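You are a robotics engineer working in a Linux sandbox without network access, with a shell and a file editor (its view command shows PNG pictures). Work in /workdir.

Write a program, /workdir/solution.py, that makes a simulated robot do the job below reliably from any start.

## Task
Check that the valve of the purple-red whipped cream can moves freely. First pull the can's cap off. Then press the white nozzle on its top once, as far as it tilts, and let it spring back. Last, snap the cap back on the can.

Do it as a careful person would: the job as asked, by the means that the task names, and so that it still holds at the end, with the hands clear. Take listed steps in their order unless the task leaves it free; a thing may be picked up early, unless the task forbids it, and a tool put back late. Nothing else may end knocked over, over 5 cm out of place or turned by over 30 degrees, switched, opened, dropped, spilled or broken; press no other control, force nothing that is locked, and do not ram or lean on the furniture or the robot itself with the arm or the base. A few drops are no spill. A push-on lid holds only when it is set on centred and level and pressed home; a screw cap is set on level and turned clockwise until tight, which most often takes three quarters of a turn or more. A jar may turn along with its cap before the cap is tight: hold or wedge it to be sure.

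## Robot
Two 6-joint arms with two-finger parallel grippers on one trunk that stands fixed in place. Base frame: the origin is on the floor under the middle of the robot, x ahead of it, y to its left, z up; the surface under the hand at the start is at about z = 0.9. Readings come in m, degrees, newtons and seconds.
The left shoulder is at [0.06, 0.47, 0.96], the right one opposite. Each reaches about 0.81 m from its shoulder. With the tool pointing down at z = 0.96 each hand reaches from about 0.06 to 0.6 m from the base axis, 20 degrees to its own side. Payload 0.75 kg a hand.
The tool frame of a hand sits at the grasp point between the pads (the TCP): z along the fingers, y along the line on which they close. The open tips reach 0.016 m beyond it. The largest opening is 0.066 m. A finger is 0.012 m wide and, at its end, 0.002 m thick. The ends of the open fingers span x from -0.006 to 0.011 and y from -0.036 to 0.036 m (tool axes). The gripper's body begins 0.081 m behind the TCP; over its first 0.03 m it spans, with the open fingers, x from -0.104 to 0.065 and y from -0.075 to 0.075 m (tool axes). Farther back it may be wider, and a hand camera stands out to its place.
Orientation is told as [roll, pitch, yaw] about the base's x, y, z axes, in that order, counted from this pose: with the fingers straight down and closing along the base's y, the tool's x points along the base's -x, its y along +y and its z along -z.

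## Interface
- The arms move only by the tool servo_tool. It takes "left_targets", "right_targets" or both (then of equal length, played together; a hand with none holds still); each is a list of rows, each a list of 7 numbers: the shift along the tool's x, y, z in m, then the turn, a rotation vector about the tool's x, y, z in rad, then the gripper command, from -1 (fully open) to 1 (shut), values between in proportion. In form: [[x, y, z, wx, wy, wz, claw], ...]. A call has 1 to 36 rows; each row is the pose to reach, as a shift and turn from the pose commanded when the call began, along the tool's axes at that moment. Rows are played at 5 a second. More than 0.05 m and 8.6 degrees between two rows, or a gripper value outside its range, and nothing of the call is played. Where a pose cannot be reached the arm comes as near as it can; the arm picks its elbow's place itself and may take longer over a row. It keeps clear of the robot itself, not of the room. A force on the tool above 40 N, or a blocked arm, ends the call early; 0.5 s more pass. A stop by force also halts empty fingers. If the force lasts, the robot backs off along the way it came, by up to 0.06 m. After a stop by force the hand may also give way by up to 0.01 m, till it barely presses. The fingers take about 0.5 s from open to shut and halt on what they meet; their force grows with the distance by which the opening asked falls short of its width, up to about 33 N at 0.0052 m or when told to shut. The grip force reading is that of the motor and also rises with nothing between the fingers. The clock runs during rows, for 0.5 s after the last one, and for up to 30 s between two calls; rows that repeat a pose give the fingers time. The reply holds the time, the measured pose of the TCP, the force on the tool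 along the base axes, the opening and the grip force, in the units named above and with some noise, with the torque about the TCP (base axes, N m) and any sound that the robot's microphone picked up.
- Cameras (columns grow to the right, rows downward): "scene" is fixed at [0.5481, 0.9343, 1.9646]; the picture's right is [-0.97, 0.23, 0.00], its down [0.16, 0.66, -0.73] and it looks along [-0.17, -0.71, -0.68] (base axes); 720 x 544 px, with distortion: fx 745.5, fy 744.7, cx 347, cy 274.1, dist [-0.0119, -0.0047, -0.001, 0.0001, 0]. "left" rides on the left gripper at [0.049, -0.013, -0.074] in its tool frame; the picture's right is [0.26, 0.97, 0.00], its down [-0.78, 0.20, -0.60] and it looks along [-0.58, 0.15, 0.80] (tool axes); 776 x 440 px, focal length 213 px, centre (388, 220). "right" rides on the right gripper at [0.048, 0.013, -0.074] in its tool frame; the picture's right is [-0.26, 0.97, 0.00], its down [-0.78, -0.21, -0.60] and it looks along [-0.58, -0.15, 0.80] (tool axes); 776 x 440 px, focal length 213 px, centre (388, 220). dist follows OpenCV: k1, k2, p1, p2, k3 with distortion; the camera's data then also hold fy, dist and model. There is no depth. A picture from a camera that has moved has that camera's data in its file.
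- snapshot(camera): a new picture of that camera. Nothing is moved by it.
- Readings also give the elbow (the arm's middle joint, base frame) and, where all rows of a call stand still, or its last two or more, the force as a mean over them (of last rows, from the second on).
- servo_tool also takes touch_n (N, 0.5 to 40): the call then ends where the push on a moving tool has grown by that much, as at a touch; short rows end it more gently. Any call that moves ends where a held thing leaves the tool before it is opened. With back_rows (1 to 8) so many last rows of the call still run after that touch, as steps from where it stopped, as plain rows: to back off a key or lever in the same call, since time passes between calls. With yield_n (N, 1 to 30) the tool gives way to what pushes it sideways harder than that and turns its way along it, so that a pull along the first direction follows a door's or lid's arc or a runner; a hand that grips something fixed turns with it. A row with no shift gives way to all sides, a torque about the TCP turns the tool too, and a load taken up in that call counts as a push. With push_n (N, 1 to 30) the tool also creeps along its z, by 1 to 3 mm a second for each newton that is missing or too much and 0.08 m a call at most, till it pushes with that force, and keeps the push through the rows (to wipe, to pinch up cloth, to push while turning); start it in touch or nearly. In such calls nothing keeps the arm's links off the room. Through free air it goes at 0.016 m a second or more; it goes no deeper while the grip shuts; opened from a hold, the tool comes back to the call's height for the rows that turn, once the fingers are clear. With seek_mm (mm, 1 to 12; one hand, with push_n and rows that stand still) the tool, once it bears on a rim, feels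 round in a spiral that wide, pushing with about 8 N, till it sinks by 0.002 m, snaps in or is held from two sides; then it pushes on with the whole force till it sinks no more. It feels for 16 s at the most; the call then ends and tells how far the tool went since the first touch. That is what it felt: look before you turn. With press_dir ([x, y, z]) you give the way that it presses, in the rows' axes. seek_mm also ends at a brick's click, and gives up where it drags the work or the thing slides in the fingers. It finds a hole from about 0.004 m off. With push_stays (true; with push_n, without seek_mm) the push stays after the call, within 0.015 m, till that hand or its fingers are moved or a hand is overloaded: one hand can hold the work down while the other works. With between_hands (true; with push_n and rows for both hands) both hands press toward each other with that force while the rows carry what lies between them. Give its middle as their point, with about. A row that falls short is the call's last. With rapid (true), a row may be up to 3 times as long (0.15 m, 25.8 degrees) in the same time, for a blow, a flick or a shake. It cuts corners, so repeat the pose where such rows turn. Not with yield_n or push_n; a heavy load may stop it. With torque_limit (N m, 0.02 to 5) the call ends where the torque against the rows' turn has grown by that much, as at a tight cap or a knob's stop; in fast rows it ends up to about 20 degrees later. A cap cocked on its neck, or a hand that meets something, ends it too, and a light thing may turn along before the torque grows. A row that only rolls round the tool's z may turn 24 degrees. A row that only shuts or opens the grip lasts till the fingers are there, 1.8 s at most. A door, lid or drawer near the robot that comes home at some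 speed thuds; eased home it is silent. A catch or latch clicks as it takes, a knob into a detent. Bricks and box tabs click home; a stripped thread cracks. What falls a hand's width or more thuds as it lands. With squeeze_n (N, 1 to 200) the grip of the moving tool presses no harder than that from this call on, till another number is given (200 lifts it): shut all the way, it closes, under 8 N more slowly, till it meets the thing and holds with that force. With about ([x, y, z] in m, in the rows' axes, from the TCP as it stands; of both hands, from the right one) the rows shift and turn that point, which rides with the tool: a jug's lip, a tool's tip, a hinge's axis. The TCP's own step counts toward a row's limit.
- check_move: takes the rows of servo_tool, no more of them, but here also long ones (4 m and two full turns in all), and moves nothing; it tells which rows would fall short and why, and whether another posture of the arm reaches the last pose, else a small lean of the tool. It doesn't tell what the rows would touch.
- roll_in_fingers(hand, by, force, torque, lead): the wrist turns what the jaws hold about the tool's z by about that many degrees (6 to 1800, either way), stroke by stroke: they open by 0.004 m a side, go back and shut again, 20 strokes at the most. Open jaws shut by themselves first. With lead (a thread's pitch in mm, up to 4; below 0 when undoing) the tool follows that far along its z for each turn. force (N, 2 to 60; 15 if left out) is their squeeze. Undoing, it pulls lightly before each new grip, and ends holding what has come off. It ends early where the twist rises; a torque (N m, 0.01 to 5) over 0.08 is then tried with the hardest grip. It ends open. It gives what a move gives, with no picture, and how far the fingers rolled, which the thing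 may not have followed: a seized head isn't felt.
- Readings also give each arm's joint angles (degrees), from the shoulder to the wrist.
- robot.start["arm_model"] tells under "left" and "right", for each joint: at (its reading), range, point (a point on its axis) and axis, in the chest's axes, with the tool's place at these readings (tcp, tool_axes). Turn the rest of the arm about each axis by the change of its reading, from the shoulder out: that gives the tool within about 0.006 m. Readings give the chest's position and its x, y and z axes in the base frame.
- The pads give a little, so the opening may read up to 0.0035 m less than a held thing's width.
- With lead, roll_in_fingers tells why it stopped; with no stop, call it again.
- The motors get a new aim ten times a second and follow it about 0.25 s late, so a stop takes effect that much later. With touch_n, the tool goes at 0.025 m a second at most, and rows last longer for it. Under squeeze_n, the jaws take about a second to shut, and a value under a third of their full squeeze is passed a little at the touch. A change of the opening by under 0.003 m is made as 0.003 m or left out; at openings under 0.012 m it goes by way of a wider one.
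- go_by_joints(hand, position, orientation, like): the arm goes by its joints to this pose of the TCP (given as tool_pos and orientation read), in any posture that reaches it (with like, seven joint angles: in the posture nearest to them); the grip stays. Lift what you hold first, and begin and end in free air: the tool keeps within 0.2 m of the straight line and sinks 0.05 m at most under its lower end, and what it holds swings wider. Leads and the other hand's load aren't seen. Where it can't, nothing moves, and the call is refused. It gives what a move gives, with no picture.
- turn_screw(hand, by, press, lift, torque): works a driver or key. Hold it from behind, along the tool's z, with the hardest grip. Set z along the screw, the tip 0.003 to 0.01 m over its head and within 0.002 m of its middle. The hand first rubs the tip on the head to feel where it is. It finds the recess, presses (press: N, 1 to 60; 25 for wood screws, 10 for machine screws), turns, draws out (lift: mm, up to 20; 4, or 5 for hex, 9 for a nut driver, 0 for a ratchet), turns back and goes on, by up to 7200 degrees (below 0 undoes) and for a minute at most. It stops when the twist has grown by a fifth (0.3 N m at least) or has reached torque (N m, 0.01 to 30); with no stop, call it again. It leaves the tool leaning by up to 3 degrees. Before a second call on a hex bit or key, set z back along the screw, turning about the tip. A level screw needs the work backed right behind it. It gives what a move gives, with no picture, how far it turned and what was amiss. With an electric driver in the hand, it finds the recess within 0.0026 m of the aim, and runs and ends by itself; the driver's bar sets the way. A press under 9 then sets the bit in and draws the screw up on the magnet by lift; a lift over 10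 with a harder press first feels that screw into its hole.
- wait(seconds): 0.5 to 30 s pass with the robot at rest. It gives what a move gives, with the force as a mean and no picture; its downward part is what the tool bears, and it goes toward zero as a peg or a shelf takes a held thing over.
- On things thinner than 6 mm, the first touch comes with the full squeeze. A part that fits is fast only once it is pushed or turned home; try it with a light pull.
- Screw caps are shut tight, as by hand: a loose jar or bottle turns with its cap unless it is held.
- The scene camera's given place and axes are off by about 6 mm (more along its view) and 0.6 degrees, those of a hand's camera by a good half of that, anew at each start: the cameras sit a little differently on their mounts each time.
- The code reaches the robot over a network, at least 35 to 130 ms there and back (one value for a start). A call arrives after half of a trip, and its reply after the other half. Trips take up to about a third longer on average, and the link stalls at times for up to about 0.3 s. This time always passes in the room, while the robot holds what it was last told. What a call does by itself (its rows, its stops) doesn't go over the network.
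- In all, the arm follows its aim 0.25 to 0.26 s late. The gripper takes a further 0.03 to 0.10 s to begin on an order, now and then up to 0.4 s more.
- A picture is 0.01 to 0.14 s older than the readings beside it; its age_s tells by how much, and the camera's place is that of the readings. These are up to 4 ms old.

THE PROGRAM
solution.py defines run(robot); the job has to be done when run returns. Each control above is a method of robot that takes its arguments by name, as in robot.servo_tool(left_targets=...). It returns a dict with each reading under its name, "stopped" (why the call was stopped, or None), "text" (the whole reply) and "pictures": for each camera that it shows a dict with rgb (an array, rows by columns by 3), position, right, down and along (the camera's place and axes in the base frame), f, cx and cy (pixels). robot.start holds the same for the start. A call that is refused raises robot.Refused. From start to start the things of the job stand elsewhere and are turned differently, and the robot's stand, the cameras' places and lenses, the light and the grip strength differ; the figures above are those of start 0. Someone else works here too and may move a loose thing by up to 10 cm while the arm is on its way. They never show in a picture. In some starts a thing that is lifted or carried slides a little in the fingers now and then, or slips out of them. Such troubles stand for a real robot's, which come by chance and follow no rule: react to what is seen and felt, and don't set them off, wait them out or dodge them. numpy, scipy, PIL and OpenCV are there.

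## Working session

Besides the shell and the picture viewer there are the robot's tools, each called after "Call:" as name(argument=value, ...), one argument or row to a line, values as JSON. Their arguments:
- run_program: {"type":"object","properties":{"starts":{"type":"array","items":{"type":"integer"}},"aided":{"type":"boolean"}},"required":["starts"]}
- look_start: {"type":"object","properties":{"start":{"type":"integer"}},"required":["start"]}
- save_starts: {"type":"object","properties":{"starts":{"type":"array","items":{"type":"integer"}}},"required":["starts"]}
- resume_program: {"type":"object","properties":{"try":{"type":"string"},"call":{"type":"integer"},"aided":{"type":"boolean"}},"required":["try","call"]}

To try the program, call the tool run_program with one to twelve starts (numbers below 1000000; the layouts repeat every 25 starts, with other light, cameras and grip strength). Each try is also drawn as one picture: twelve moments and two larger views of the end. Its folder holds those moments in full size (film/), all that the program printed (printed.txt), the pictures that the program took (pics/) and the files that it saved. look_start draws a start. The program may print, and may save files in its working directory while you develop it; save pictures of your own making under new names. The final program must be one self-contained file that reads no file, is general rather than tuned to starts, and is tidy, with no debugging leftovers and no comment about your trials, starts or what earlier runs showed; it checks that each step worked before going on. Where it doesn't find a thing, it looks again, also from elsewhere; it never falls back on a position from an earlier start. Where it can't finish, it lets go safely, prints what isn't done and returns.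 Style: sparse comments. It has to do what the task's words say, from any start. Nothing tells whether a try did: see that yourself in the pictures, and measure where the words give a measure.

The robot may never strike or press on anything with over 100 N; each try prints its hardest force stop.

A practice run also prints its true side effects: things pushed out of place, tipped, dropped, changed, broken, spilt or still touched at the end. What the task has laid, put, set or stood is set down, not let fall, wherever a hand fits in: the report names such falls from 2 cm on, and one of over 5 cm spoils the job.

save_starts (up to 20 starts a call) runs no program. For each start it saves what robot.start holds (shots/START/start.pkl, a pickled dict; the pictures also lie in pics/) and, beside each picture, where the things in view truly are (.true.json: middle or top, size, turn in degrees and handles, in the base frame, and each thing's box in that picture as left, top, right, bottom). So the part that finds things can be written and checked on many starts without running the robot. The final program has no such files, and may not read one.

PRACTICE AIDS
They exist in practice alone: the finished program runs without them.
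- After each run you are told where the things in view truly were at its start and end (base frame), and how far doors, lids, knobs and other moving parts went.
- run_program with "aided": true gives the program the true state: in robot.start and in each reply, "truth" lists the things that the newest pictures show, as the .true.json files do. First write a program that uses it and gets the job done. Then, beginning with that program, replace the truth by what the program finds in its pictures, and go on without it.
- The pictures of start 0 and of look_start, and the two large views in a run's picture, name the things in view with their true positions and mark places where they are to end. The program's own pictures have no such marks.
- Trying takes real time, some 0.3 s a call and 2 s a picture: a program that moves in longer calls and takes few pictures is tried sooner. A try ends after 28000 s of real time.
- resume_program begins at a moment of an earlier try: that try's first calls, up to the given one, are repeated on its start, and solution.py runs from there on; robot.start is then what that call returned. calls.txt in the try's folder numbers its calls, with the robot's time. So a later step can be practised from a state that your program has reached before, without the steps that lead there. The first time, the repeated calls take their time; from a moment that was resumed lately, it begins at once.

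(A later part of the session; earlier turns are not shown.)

View /workdir/pics/o.png

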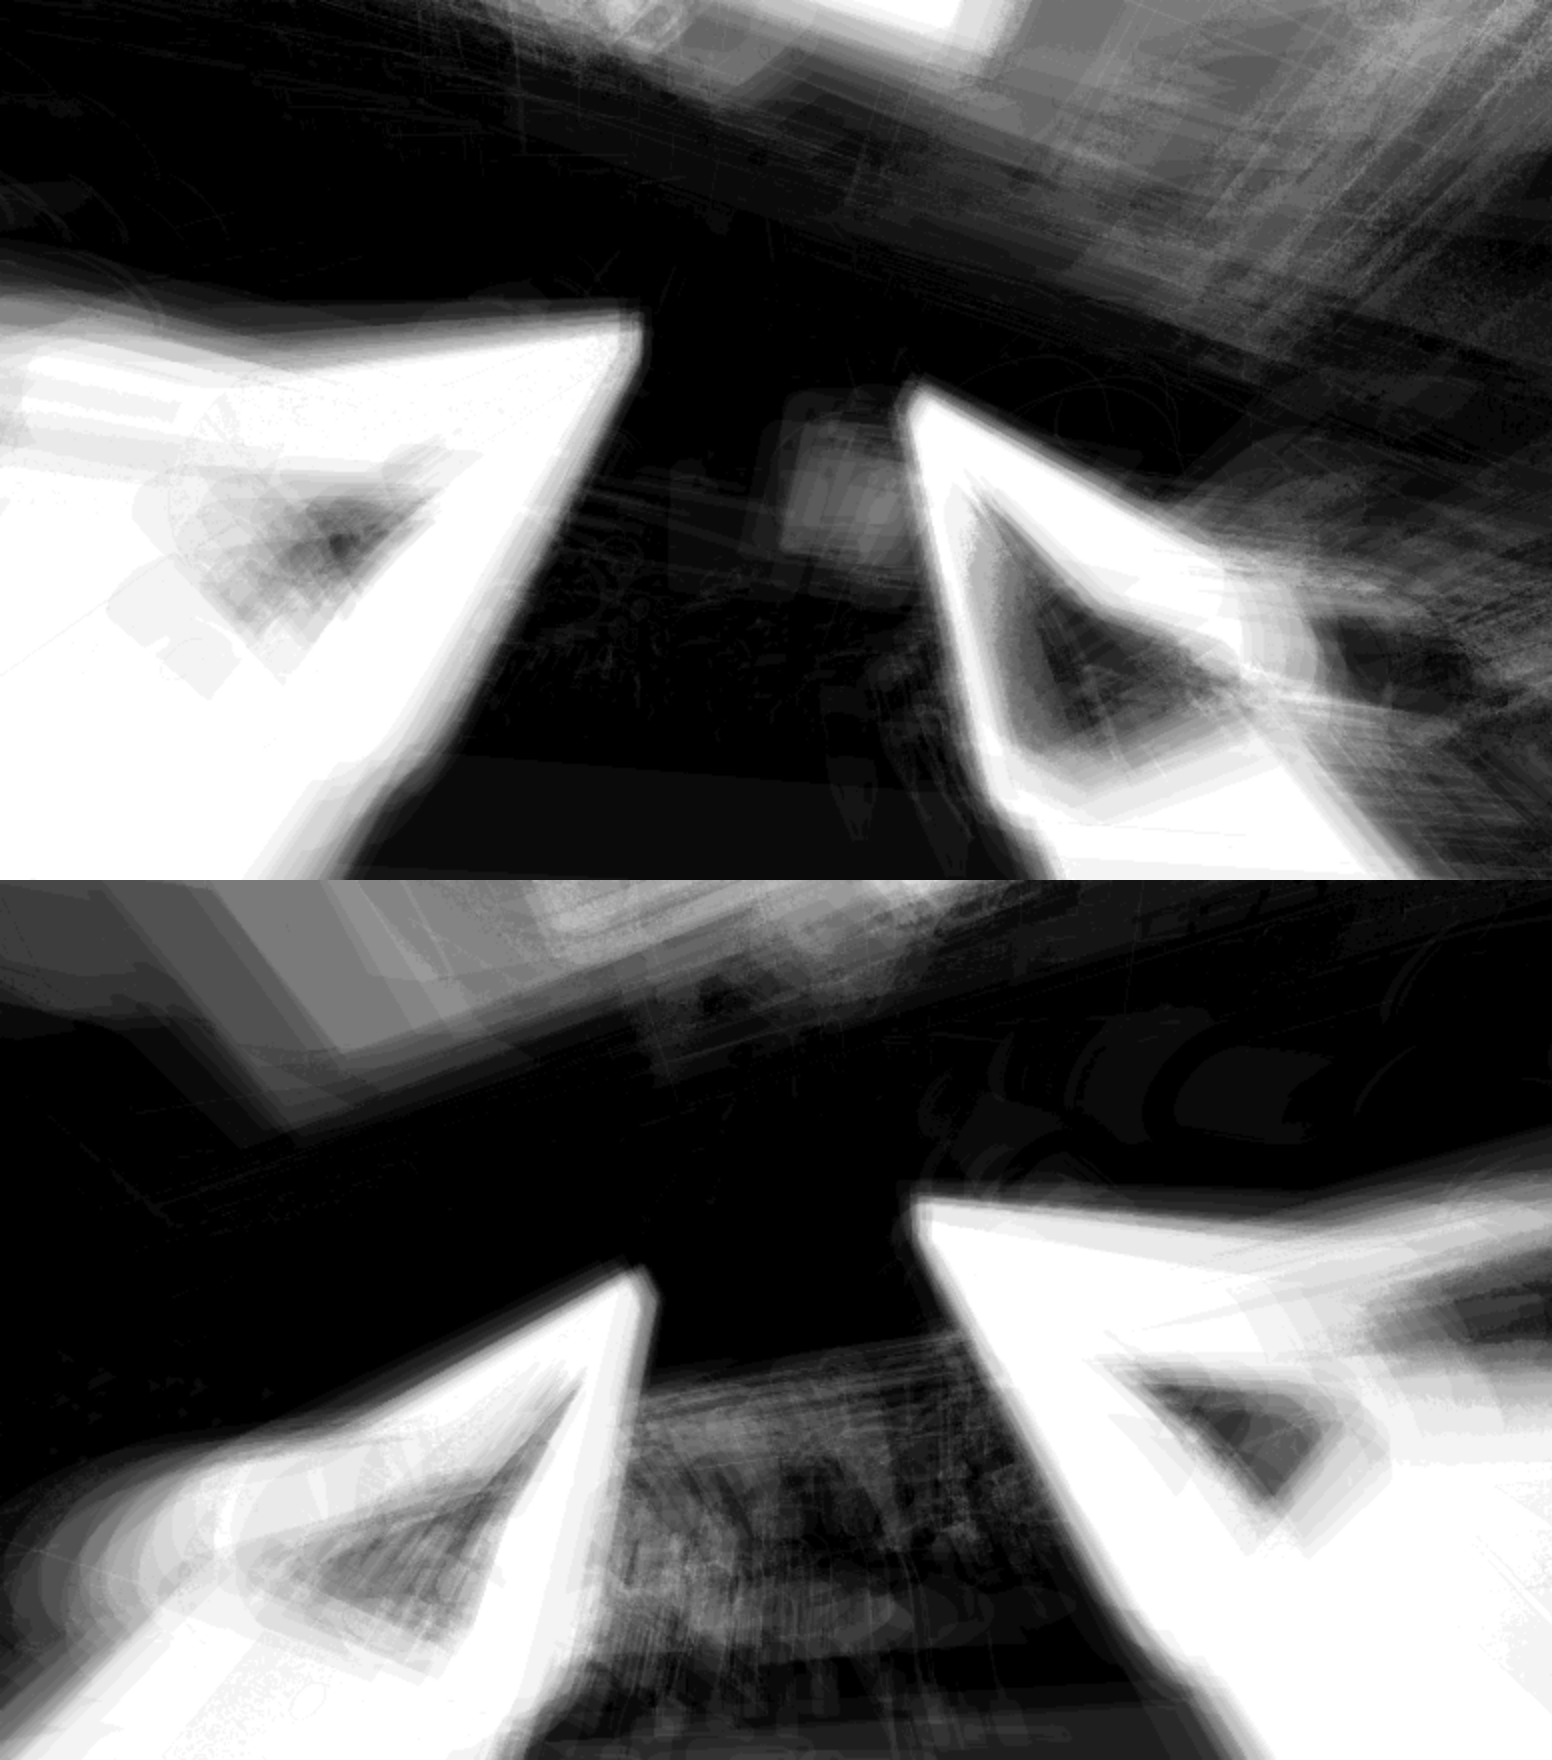

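```bash
cd /workdir; ls; ls runs dev; cat dev/base.py; cat dev/kin.py
```

```text
dev
pics
runs
shots
solution.py
start0
dev:
base.py
cal.py
e1.py
e2.py
e3.py
e4.py
ex.py
kin.py
t1.py
t2.py
t3.py
t4.py
util.py
vis.py

runs:
003_start13
004_start13
005_start13
006_start13
007_start13
import numpy as np, cv2, pickle, time
from scipy.spatial.transform import Rotation as Rot
np.set_printoptions(precision=4, suppress=True, linewidth=200)
R0 = np.diag([-1.0, 1.0, -1.0])
SH = {'left': np.array([0.06, 0.47, 0.96]), 'right': np.array([0.06, -0.47, 0.96])}
def rot(o): return Rot.from_euler('xyz', o, degrees=True).as_matrix() @ R0
def euler(R): return Rot.from_matrix(R @ R0).as_euler('xyz', degrees=True)
def aim(az, dip, roll=0.0):
    return Rot.from_euler('yz', [dip - 90, az], degrees=True).as_matrix() @ R0 @ Rot.from_euler('z', roll, degrees=True).as_matrix()
def azdip(R):
    z = R[:, 2]; az = np.degrees(np.arctan2(z[1], z[0])); dip = -np.degrees(np.arcsin(z[2]))
    return np.array([az, dip, np.degrees(Rot.from_matrix(aim(az, dip).T @ R).as_rotvec()[2])])
def hdir(az): return np.array([np.cos(np.radians(az)), np.sin(np.radians(az)), 0.0])
class B:
    def __init__(s, robot):
        s.r = robot; s.last = robot.start; s.log = []
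        s.cmd = {h: s.pose(h) for h in SH}; s.claw = {h: -1.0 for h in SH}
    def pose(s, h): return np.array(s.last[h + '_tool_pos']), rot(s.last[h + '_orientation'])
    def call(s, name, **k):
        t = time.time()
        o = getattr(s.r, name)(**k)
        if 'left_tool_pos' in o: s.last = o
        s.log.append((name, k, {a: b for a, b in o.items() if a != 'pictures'}, {c: {a: b for a, b in p.items() if a != 'rgb'} for c, p in o.get('pictures', {}).items()}))
        pickle.dump(s.log, open('log.pkl', 'wb'))
        return o
    def show(s, h, tag=''):
        p, R = s.pose(h); L = s.last
        print(f"{tag:12s} {h[0]} t={L['clock']} p={p} lag={(p - s.cmd[h][0]) * 1000} adr={azdip(R).round(1)} cmd={azdip(s.cmd[h][1]).round(1)} F={L[h + '_wrist_force']} op={L[h + '_opening']} gf={L[h + '_grip_force']} q={L[h + '_joint angles']} stop={L['stopped']}")
    def rows(s, h, way, claw=None):
        p0, Rc = s.cmd[h]
        if claw is not None: s.claw[h] = claw
        return [[*map(float, Rc.T @ (p - p0)), *map(float, Rot.from_matrix(Rc.T @ R).as_rotvec()), float(s.claw[h])] for p, R in way]
    def line(s, h, p, R=None, step=0.02, hold=1, n=1):
        p0, Rc = s.cmd[h]
        R = Rc if R is None else R
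        w = Rot.from_matrix(Rc.T @ R).as_rotvec()
        n = max(n, int(np.ceil(np.linalg.norm(p - p0) / step)), int(np.ceil(np.degrees(np.linalg.norm(w)) / 6)))
        return [(p0 + (p - p0) * t, Rc @ Rot.from_rotvec(w * t).as_matrix()) for t in list(np.arange(1, n + 1) / n) + [1.0] * hold]
    def go(s, h, p, R=None, step=0.02, claw=None, hold=1, n=1, tag='', **k):
        way = s.line(h, np.array(p, float), R, step, hold, n)
        o = s.call('servo_tool', **{h + '_targets': s.rows(h, way, claw)}, **k)
        s.cmd[h] = way[-1]; s.show(h, tag)
        return o
    def by(s, h, d, **k): return s.go(h, s.cmd[h][0] + np.array(d), **k)
    def jgo(s, h, p, R, like=None):
        k = {} if like is None else {'like': like}
        o = s.call('go_by_joints', hand=h, position=[float(x) for x in p], orientation=[float(x) for x in euler(R)], **k)
        s.cmd[h] = (np.array(p), R); s.show(h, 'jgo')
        return o
    def snap(s, *cams):
        return [s.call('snapshot', camera=c) for c in cams]
    def truth(s, name):
        for t in s.last.get('truth', []):
            if name in t['name']: return t
import numpy as np
from scipy.spatial.transform import Rotation as Rot
class Kin:
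    USED = [0, 1, 3, 4, 5, 6]
    def __init__(s, start, h):
        m = start['arm_model'][h]
        C = np.array(start['chest axes']).T
        s.at = np.radians(m['at'])[s.USED]; s.range = np.radians(m['range'])[s.USED]
        s.point = np.array(m['point'])[s.USED] @ C.T + start['chest position']
        s.axis = np.array(m['axis'])[s.USED] @ C.T; s.axis /= np.linalg.norm(s.axis, axis=1)[:, None]
        s.tcp = C @ m['tcp'] + start['chest position']
        s.R = Rot.from_matrix(C @ np.array(m['tool_axes']).T).as_matrix()
    def fk(s, q):
        R = np.eye(3); t = np.zeros(3); pts = []; axs = []
        for a, p, T in zip(s.axis, s.point, Rot.from_rotvec(s.axis * (q - s.at)[:, None]).as_matrix()):
            pts.append(R @ p + t); axs.append(R @ a)
            t = t + R @ (p - T @ p); R = R @ T
        p = R @ s.tcp + t; axs = np.array(axs)
        return p, R @ s.R, np.vstack([np.cross(axs, p - np.array(pts)).T, axs.T])
    def ik(s, p, R, q):
        for _ in range(60):
            p1, R1, J = s.fk(q)
            e = np.r_[p - p1, Rot.from_matrix(R @ R1.T).as_rotvec()]
            if np.abs(e).max() < 1e-6: return q
            d = np.linalg.solve(J.T @ J + 1e-6 * np.eye(6), J.T @ e)
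            q = np.clip(q + d * min(1, 0.3 / np.abs(d).max()), *s.range.T)
        return None
```

```bash
cd /workdir; cat dev/vis.py; cat dev/ex.py; cat dev/util.py
```

```text
import numpy as np, cv2
from scipy.spatial.transform import Rotation as Rot
from scipy.ndimage import map_coordinates
UP = np.array([0.0, 0.0, 1.0])
BODY = np.array([(32.5, 4.5), (32.5, 130), (31.6, 138), (30.1, 145), (27.1, 152), (24.4, 156.5)]) / 1000
CAP = np.array([(17.2, 0), (15.1, 36), (14.1, 40.2), (12.8, 42), (6, 42.5), (0.5, 42.7)]) / 1000
SEAT = 0.1645
def unit(v): return v / np.linalg.norm(v, axis=-1, keepdims=True)
class View:
    def __init__(s, pic):
        s.pos = np.array(pic['position'], float)
        u, _, v = np.linalg.svd(np.array([pic['right'], pic['down'], pic['along']], float))
        s.R = u @ v
        s.f = np.array([pic['f'], pic.get('fy', pic['f'])]); s.c = np.array([pic['cx'], pic['cy']])
        s.k = np.array(pic.get('dist', np.zeros(5)), float)
        s.rgb = np.asarray(pic['rgb']).astype(np.float32)
        r, g, b = cv2.split(cv2.GaussianBlur(s.rgb, (0, 0), 0.8))
        hue = (b - g) / (np.abs(r - g) + 6)
        s.red = np.clip(((r - g) / (r + g + 12) - 0.12) / 0.16, 0, 1) * np.clip((hue + 0.16) / 0.16, 0, 1) * (hue < 0.9)
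    def project(s, P):
        q = (P - s.pos) @ s.R.T
        xy = q[..., :2] / np.maximum(q[..., 2:], 1e-3)
        if s.k.any():
            xy = np.clip(xy, -1.5, 1.5)
            x, y = xy[..., 0], xy[..., 1]; rr = x * x + y * y; k1, k2, p1, p2, k3 = s.k
            g = 1 + rr * (k1 + rr * (k2 + rr * k3))
            xy = np.stack([x * g + 2 * p1 * x * y + p2 * (rr + 2 * x * x), y * g + p1 * (rr + 2 * y * y) + 2 * p2 * x * y], -1)
        return xy * s.f + s.c
    def ray(s, uv):
        xy = (np.asarray(uv, float) - s.c) / s.f
        return unit(np.concatenate([xy, np.ones_like(xy[..., :1])], -1) @ s.R)
    def sample(s, img, uv):
        at = [uv[..., 1] - 0.5, uv[..., 0] - 0.5]
        if img.ndim == 2: return map_coordinates(img, at, order=1, mode='nearest')
        return np.stack([map_coordinates(img[..., i], at, order=1, mode='nearest') for i in range(3)], -1)
    def inside(s, uv, m=4):
        return (uv > m).all(-1) & (uv < np.array(s.red.shape[::-1]) - m).all(-1)
def resample(profile, n):
    t = (np.arange(n) + 0.5) / n * (len(profile) - 1); i = t.astype(int)
    d = profile[i + 1] - profile[i]
    return np.c_[profile[i] + d * (t - i)[:, None], unit(d)[:, ::-1] * [1, -1]]
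def frame(eye, foot, axis):
    h = (eye - foot) @ axis; e1 = eye - foot - h * axis; d = np.linalg.norm(e1)
    return d, h, e1 / d, np.cross(axis, e1 / d)
def outline(eye, foot, axis, profile, n):
    d, h, e1, e2 = frame(eye, foot, axis)
    r, z, nr, nz = np.tile(resample(profile, n), (2, 1)).T
    phi = np.arccos(np.clip((nr * r + nz * (z - h)) / (nr * d), -1, 1)) * np.repeat([1, -1], n)
    out = np.outer(np.cos(phi), e1) + np.outer(np.sin(phi), e2)
    P = foot + out * r[:, None] + np.outer(z, axis); N = out * nr[:, None] + np.outer(nz, axis)
    return P, np.cross(N, P - eye), N
def hoop(eye, foot, axis, r, z, sign, span, n):
    d, h, e1, e2 = frame(eye, foot, axis)
    phi = np.radians(np.linspace(-span, span, n))
    out = np.outer(np.cos(phi), e1) + np.outer(np.sin(phi), e2)
    return foot + out * r + z * axis, np.cross(axis, out), np.tile(sign * axis, (n, 1))
def crown(eye, foot, axis, profile, n):
    d, h, e1, e2 = frame(eye, foot, axis)
    w = unit(foot + axis * profile[-1, 1] - eye); up = np.cross(e2, w)
    ang = np.radians(np.linspace(-60, 60, n))
    N = np.outer(np.cos(ang), up) + np.outer(np.sin(ang), e2)
    pr = resample(profile, 24)
    for _ in range(2):
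        out = unit(N - np.outer(N @ axis, axis) - 1e-6 * e1)
        P = foot + out[:, None] * pr[:, 0, None] + np.outer(pr[:, 1], axis)
        P = P[np.arange(n), np.argmax(((P - eye) * N[:, None]).sum(2) / ((P - eye) @ w), 1)]
        ray = unit(P - eye); N = unit(N - ray * (N * ray).sum(1)[:, None])
    return P, np.cross(N, ray), N
def body_marks(eye, foot, axis):
    return [outline(eye, foot, axis, BODY[:2], 30), outline(eye, foot, axis, BODY[1:], 20), hoop(eye, foot, axis, *BODY[0], -1, 60, 20), hoop(eye, foot, axis, *BODY[-1], 1, 60, 30)]
def cap_marks(eye, foot, axis):
    return [outline(eye, foot, axis, CAP[:2], 20), crown(eye, foot, axis, CAP[1:], 14), hoop(eye, foot, axis, *CAP[0], -1, 60, 20)]
def can_marks(eye, foot, axis):
    return body_marks(eye, foot, axis) + cap_marks(eye, foot + SEAT * axis, axis)
def find_edges(v, marks, reach):
    P, T, N = (np.vstack(a) for a in zip(*marks))
    uv = v.project(P); t = unit(v.project(P + 1e-4 * unit(T)) - uv)
    n = t[:, ::-1] * [1, -1]
    n *= np.sign(((v.project(P + 1e-4 * N) - uv) * n).sum(1))[:, None]
    s = np.arange(-reach - 3, reach + 3.1, 0.5)
    line = uv[:, None] + n[:, None] * s[:, None]
    col = sum(v.sample(v.rgb, line + a * t[:, None]) for a in (-1, 0, 1)) / 3
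    red = v.sample(v.red, line)
    step = np.linalg.norm(col[:, 7:-5] + col[:, 8:-4] - col[:, 5:-7] - col[:, 4:-8], axis=2) / 2
    drop = np.maximum(red[:, :-12], red[:, 3:-9]) - np.maximum(red[:, 12:], red[:, 10:-2])
    s = s[6:-6]
    score = np.sqrt(step) * np.clip(drop + (0.35 if reach < 5 else 0.05), 0, 0.8) * (1 - 0.4 * (s / reach) ** 2)
    k = np.clip(np.argmax(score, 1), 1, len(s) - 2); i = np.arange(len(k))
    for _ in range(3):
        k = np.clip(k + np.argmax(np.c_[step[i, k - 1], step[i, k], step[i, k + 1]], 1) - 1, 1, len(s) - 2)
    a, b, c = step[i, k - 1], step[i, k], step[i, k + 1]
    off = s[k] + 0.25 * np.clip((c - a) / np.maximum(2 * b - a - c, 1e-3), -1, 1)
    ok = (score.max(1) > 1.0) & (b > 10) & (b >= a) & (b >= c) & v.inside(uv + n * off[:, None])
    return P, uv, n, off, ok, None
def fit(v, marks, foot, axis, reaches=(16, 10, 6, 4, 3, 3), lean=0.1, shift=0.05, pivot=0.15):
    foot0, axis0 = foot, axis
    for reach in reaches:
        P, uv, n, off, ok, outer = find_edges(v, marks(v.pos, foot, axis), reach)
        mid = foot + axis * pivot
        e1 = frame(v.pos, foot, axis)[2]; e2 = np.cross(axis, e1)
        moves = [np.tile(e, (len(P), 1)) for e in np.eye(3)] + [np.cross(e, P - mid) for e in (e1, e2)]
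        J = np.stack([((v.project(P + 1e-5 * m) - uv) * n).sum(1) / 1e-5 for m in moves], 1)
        back = np.r_[foot0 + axis0 * pivot - mid, np.cross(axis, axis0) @ np.c_[e1, e2]]
        prior = np.diag(1 / np.array([shift] * 3 + [lean] * 2) ** 2)
        x = np.zeros(5)
        for width in np.geomspace(reach, max(reach / 5, 0.5), 6):
            w = ok / (1 + ((off - J @ x) / width) ** 2) ** 2
            H = J.T @ (J * w[:, None]) + prior
            x = np.linalg.solve(H, J.T @ (w * off) + prior @ back)
        axis = unit(axis + np.cross(x[3] * e1 + x[4] * e2, axis)); foot = mid + x[:3] - axis * pivot
    good = ok & (np.abs(off - J @ x) < 1.0)
    return foot, axis, good.sum() / max(1, v.inside(uv).sum()), np.sqrt(np.diag(np.linalg.inv(H)))
def patches(eye, foot, axis, capped):
    e1, e2 = frame(eye, foot, axis)[2:]
    def band(profile, base, n):
        r, z = resample(profile, n)[:, :2].T
        return np.vstack([base + np.outer(z, axis) + np.outer(r, np.cos(a) * e1 + np.sin(a) * e2) for a in np.radians([-60, -30, 0, 30, 60])])
    def halo(profile, base, n):
        P, _, N = outline(eye, base, axis, profile, n)
        return P + 0.004 * N
    upper = np.array([(BODY[0, 0], 0.1), *BODY[2:-1]])
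    seat = foot + SEAT * axis
    parts = [(band(upper, foot, 9), 1.0), (halo(upper, foot, 9), -0.7), (halo(BODY[:2], foot, 8), -0.4),
             (band(np.array([BODY[-1], (CAP[0, 0], SEAT)]), foot, 1), -0.4)]
    if capped:
        parts += [(band(CAP[:2], seat, 5), 0.6), (halo(CAP[:4], seat, 6), -0.4)]
    else:
        parts += [(band(CAP[:2] * [1, 0.2], seat, 2), -0.3)]
    return np.vstack([p for p, w in parts]), np.concatenate([np.full(len(p), w / len(p)) for p, w in parts])
def search(v, foot, axis, span, capped=True):
    span = np.array(span, float) * np.ones(3)
    for step in (0.008, 0.004, 0.002):
        P, w = patches(v.pos, foot, axis, capped)
        shifts = np.stack(np.meshgrid(*[np.arange(-(s // step), s // step + 1) * step for s in span]), -1).reshape(-1, 3)
        px = v.f[0] * step / np.linalg.norm(foot + 0.15 * axis - v.pos)
        soft = np.pad(cv2.GaussianBlur(v.red, (0, 0), max(0.3 * px, 0.5)), 1)
        score = []
        for part in np.array_split(shifts, 1 + len(shifts) // 2000):
            uv = np.clip(v.project(P + part[:, None]) + 1, 0, np.array(soft.shape[::-1]) - 1).astype(int)
            score.append(soft[uv[..., 1], uv[..., 0]] @ w)
        score = np.concatenate(score) - 0.02 * ((shifts / np.maximum(span, 0.02)) ** 2).sum(1)
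        foot = foot + shifts[np.argmax(score)]
        span = np.minimum(span, 2.01 * step)
    return foot, score.max()
def see(b, h, est, span=0.016, capped=True):
    v = View(b.snap(h)[0]['pictures'][h]); marks = can_marks if capped else body_marks
    foot, axis = est
    foot, sc = search(v, foot, axis, span, capped)
    foot, axis, q, sd = fit(v, marks, foot, axis, reaches=(10, 6, 4, 3, 3, 3), lean=0.05)
    p, R = b.pose(h)
    print('   see', h, 'neck', foot + axis * 0.165, 'lean', np.degrees(axis[:2]).round(1), 'sc', round(sc, 2), 'q', round(q, 2), 'tcp in can', round((p - foot) @ axis, 4), 'off', (level(axis).T @ (p - foot) @ np.c_[hdir(azdip(R)[0]), hdir(azdip(R)[0] + 90)] * 1000).round(1), 'true adr', azdip(level(axis).T @ R).round(1))
    assert q > 0.4
    return foot, axis
def level(axis):
    return Rot.from_rotvec(np.cross(UP, axis)).as_matrix()
def reach(b, h, p, R, n=2, **k):
    for i in range(n):
        pm, Rm = b.pose(h); pc, Rc = b.cmd[h]
        b.go(h, pc + p - pm, R @ Rm.T @ Rc, **k)
def ikq(b, h, p, R, sign):
    K = Kin(b.r.start, h); d = p - SH[h]
    q = K.ik(p, R, np.radians([abs(np.degrees(np.arctan2(d[1], d[0]))), 0, 110, 0, 30 * sign, 0]))
    return [float(x) for x in np.insert(np.degrees(q), 2, 0)]
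def resume(robot, folder, ncall, st):
    b = B(robot)
    log = pickle.load(open(f'/workdir/runs/{folder}/state.pkl', 'rb'))
    b.cmd, b.claw = log[ncall]
    b.st = pickle.load(open(f'/workdir/shots/{st}/start.pkl', 'rb'))
    return b
def replay(b, *parts):
    for folder, n in parts:
        for name, k, o, _ in pickle.load(open(f'/workdir/runs/{folder}/log.pkl', 'rb'))[:n]:
            if name == 'go_by_joints': b.cmd[k['hand']] = (np.array(k['position']), rot(k['orientation']))
            elif name == 'servo_tool':
                for h in SH:
                    if h + '_targets' in k:
                        r = k[h + '_targets'][-1]; p, R = b.cmd[h]; b.cmd[h] = (p + R @ r[:3], R @ Rot.from_rotvec(r[3:6]).as_matrix()); b.claw[h] = r[6]
def tr(b, o=None):
    T = {t['name']: t for t in (o or b.last)['truth']}
    print('      ', {n[-8:]: (T[n]['centre'], T[n].get('now'), T[n].get('tilt')) for n in ('whipped cream can', 'can cap', 'cream nozzle', 'valve stem') if n in T}, [l for l in (o or b.last)['text'].split('\n') if l.startswith('heard')])
    return T
import numpy as np, cv2, json, pickle, glob, os
def load(path):
    p = json.load(open(path[:-4] + '.json'))
    p = {k: (np.array(v) if isinstance(v, list) else v) for k, v in p.items()}
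    p['rgb'] = cv2.imread(path)[:, :, ::-1].copy()
    return p
def start(i): return pickle.load(open(f'/workdir/shots/{i}/start.pkl', 'rb'))
def truth(i):
    th = {}
    for c in ['scene', 'left', 'right']:
        for t in json.load(open(f'/workdir/shots/{i}/pics/000_{c}.true.json'))['things']: th.setdefault(t['name'], t)
    return th
def grid(ims, n):
    h = max(i.shape[0] for i in ims); w = max(i.shape[1] for i in ims)
    ims = [cv2.copyMakeBorder(i, 0, h - i.shape[0], 0, w - i.shape[1], 0) for i in ims]
    while len(ims) % n: ims.append(np.zeros_like(ims[0]))
    return np.vstack([np.hstack(ims[i:i + n]) for i in range(0, len(ims), n)])
def save(name, rgb): cv2.imwrite('/workdir/pics/' + name, rgb[:, :, ::-1])
def overlay(v, marks, z=3, pad=25, reach=3):
    from vis import find_edges
    P, uv, n, off, ok, _ = find_edges(v, marks, reach)
    lo = np.maximum(uv.min(0) - pad, 0).astype(int); hi = np.minimum(uv.max(0) + pad, v.red.shape[::-1]).astype(int)
    im = cv2.resize(v.rgb[lo[1]:hi[1], lo[0]:hi[0]].astype(np.uint8), None, fx=z, fy=z, interpolation=cv2.INTER_CUBIC)
    for p, nn, o, k in zip(uv, n, off, ok):
        cv2.circle(im, tuple(((p - lo) * z).astype(int)), 1, (0, 255, 0) if k else (0, 120, 255), -1)
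        if k: cv2.line(im, tuple(((p - lo) * z).astype(int)), tuple(((p + nn * o - lo) * z).astype(int)), (255, 255, 0), 1)
    return im
```

```bash
cd /workdir; cat dev/e2.py; echo ------; cat dev/e3.py; echo ------; cat dev/e4.py; nproc; free -g
```

```text
def run(robot):
    b = B(robot)
    c = np.array(b.truth('cream can')['centre']); c[2] = 0.9
    AZ = {}; est = {}
    DIP = {'left': -3, 'right': 38}
    for h, z in (('left', 1.07), ('right', 1.11)):
        d = c - SH[h]; az = AZ[h] = np.degrees(np.arctan2(d[1], d[0]))
        p = c - hdir(az) * 0.12; p[2] = z
        b.jgo(h, p, aim(az, DIP[h]), like=ikq(b, h, p, aim(az, DIP[h]), np.sign(DIP[h])))
    for h in SH:
        est[h] = see(b, h, (c, UP), span=0.04)
    h = 'left'
    for back, z in ((0.09, 0.17), (0.06, 0.17), (0.03, 0.17), (0.0, 0.17), (0, 0.16), (0, 0.16)):
        foot, axis = est[h]; L = level(axis)
        reach(b, h, foot + L @ (UP * z - hdir(AZ[h]) * back), L @ aim(AZ[h], DIP[h]), tag='approach', step=0.008)
        est[h] = see(b, h, est[h])
    est['right'] = see(b, 'right', est['right'])
    b.snap('scene')
    for i in range(10):
        b.by(h, -est[h][1] * 0.005, tag='down')
        if i % 3 == 0: see(b, h, est[h]); print(b.truth('cream can'))
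    est['right'] = see(b, 'right', est['right'])
    b.snap('scene')
    b.by(h, [0, 0, 0], claw=1, hold=4, tag='shut')
    est[h] = see(b, h, est[h])
    est['right'] = see(b, 'right', est['right'])
    b.snap('scene')
    print(b.truth('cream can'))
------
def run(robot):
    b = B(robot)
    print(list(robot.start.keys()))
    log = pickle.load(open('/workdir/runs/005_start13/log.pkl', 'rb'))
    for name, k, o, _ in log[:33]:
        if name == 'go_by_joints': b.cmd[k['hand']] = (np.array(k['position']), rot(k['orientation']))
        elif name == 'servo_tool':
            for h in SH:
                if h + '_targets' in k:
                    r = k[h + '_targets'][-1]; p, R = b.cmd[h]; b.cmd[h] = (p + R @ r[:3], R @ Rot.from_rotvec(r[3:6]).as_matrix())
    h = 'left'; ax = unit(np.array([-0.094, -0.033, 1]))
    b.by(h, -ax * 0.012, step=0.004, tag='down')
    b.by(h, [0, 0, 0], claw=1, hold=4, tag='shut')
    h = 'right'
    est = see(b, h, (np.array([0.4271, -0.0048, 1.0473]) - 0.165 * unit(np.array([-.047, -.03, 1])), unit(np.array([-.047, -.03, 1]))))
    print(b.truth('cream can'))
    for back, z in ((0.06, 0.205), (0.03, 0.19), (0.0, 0.187), (0, 0.187)):
        foot, axis = est; L = level(axis)
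        reach(b, h, foot + L @ (UP * z - hdir(52.5) * back), L @ aim(52.5, 38), tag='approach', step=0.008)
        est = see(b, h, est)
    b.by(h, [0, 0, 0], claw=1, hold=4, tag='shut')
    est = see(b, h, est); print(b.truth('cream can'), b.truth('cap'))
    b.snap('scene', 'left')
    for i in range(14):
        o = b.by(h, est[1] * 0.005, tag='pull'); b.show('left')
        print('    ', [l for l in o['text'].split('\n') if not l.startswith(('left', 'right', 'chest', 'clock'))], b.truth('cream can')['centre'], b.truth('cap')['centre'])
    b.snap('scene', 'left', 'right')
    print(b.last['truth'])
------
def run(robot):
    b = B(robot)
    replay(b, ('005_start13', 33), ('006_start13', 36))
    h = 'right'
    b.snap('scene')
    def cap_to(target, n=3):
        for i in range(n):
            b.by(h, [0, 0, 0], hold=0) if i == 0 else None
            T = {t['name']: t for t in b.last['truth']}
            b.by(h, np.array(target) - T['can cap']['centre'], step=0.005, tag='cap_to'); tr(b)
    c = np.array([0.423, 0.001, 1.11])
    cap_to(c + [0, 0, 0.02]); cap_to(c)
    for az in (239, 59):
        for i in range(11):
            b.by(h, hdir(az) * 0.0025, tag=f'push {az}'); tr(b)
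        b.snap('right', 'scene')
        cap_to(c)
2
               total        used        free      shared  buff/cache   available
Mem:               3           0           3           0           0           3
Swap:              0           0           0
```

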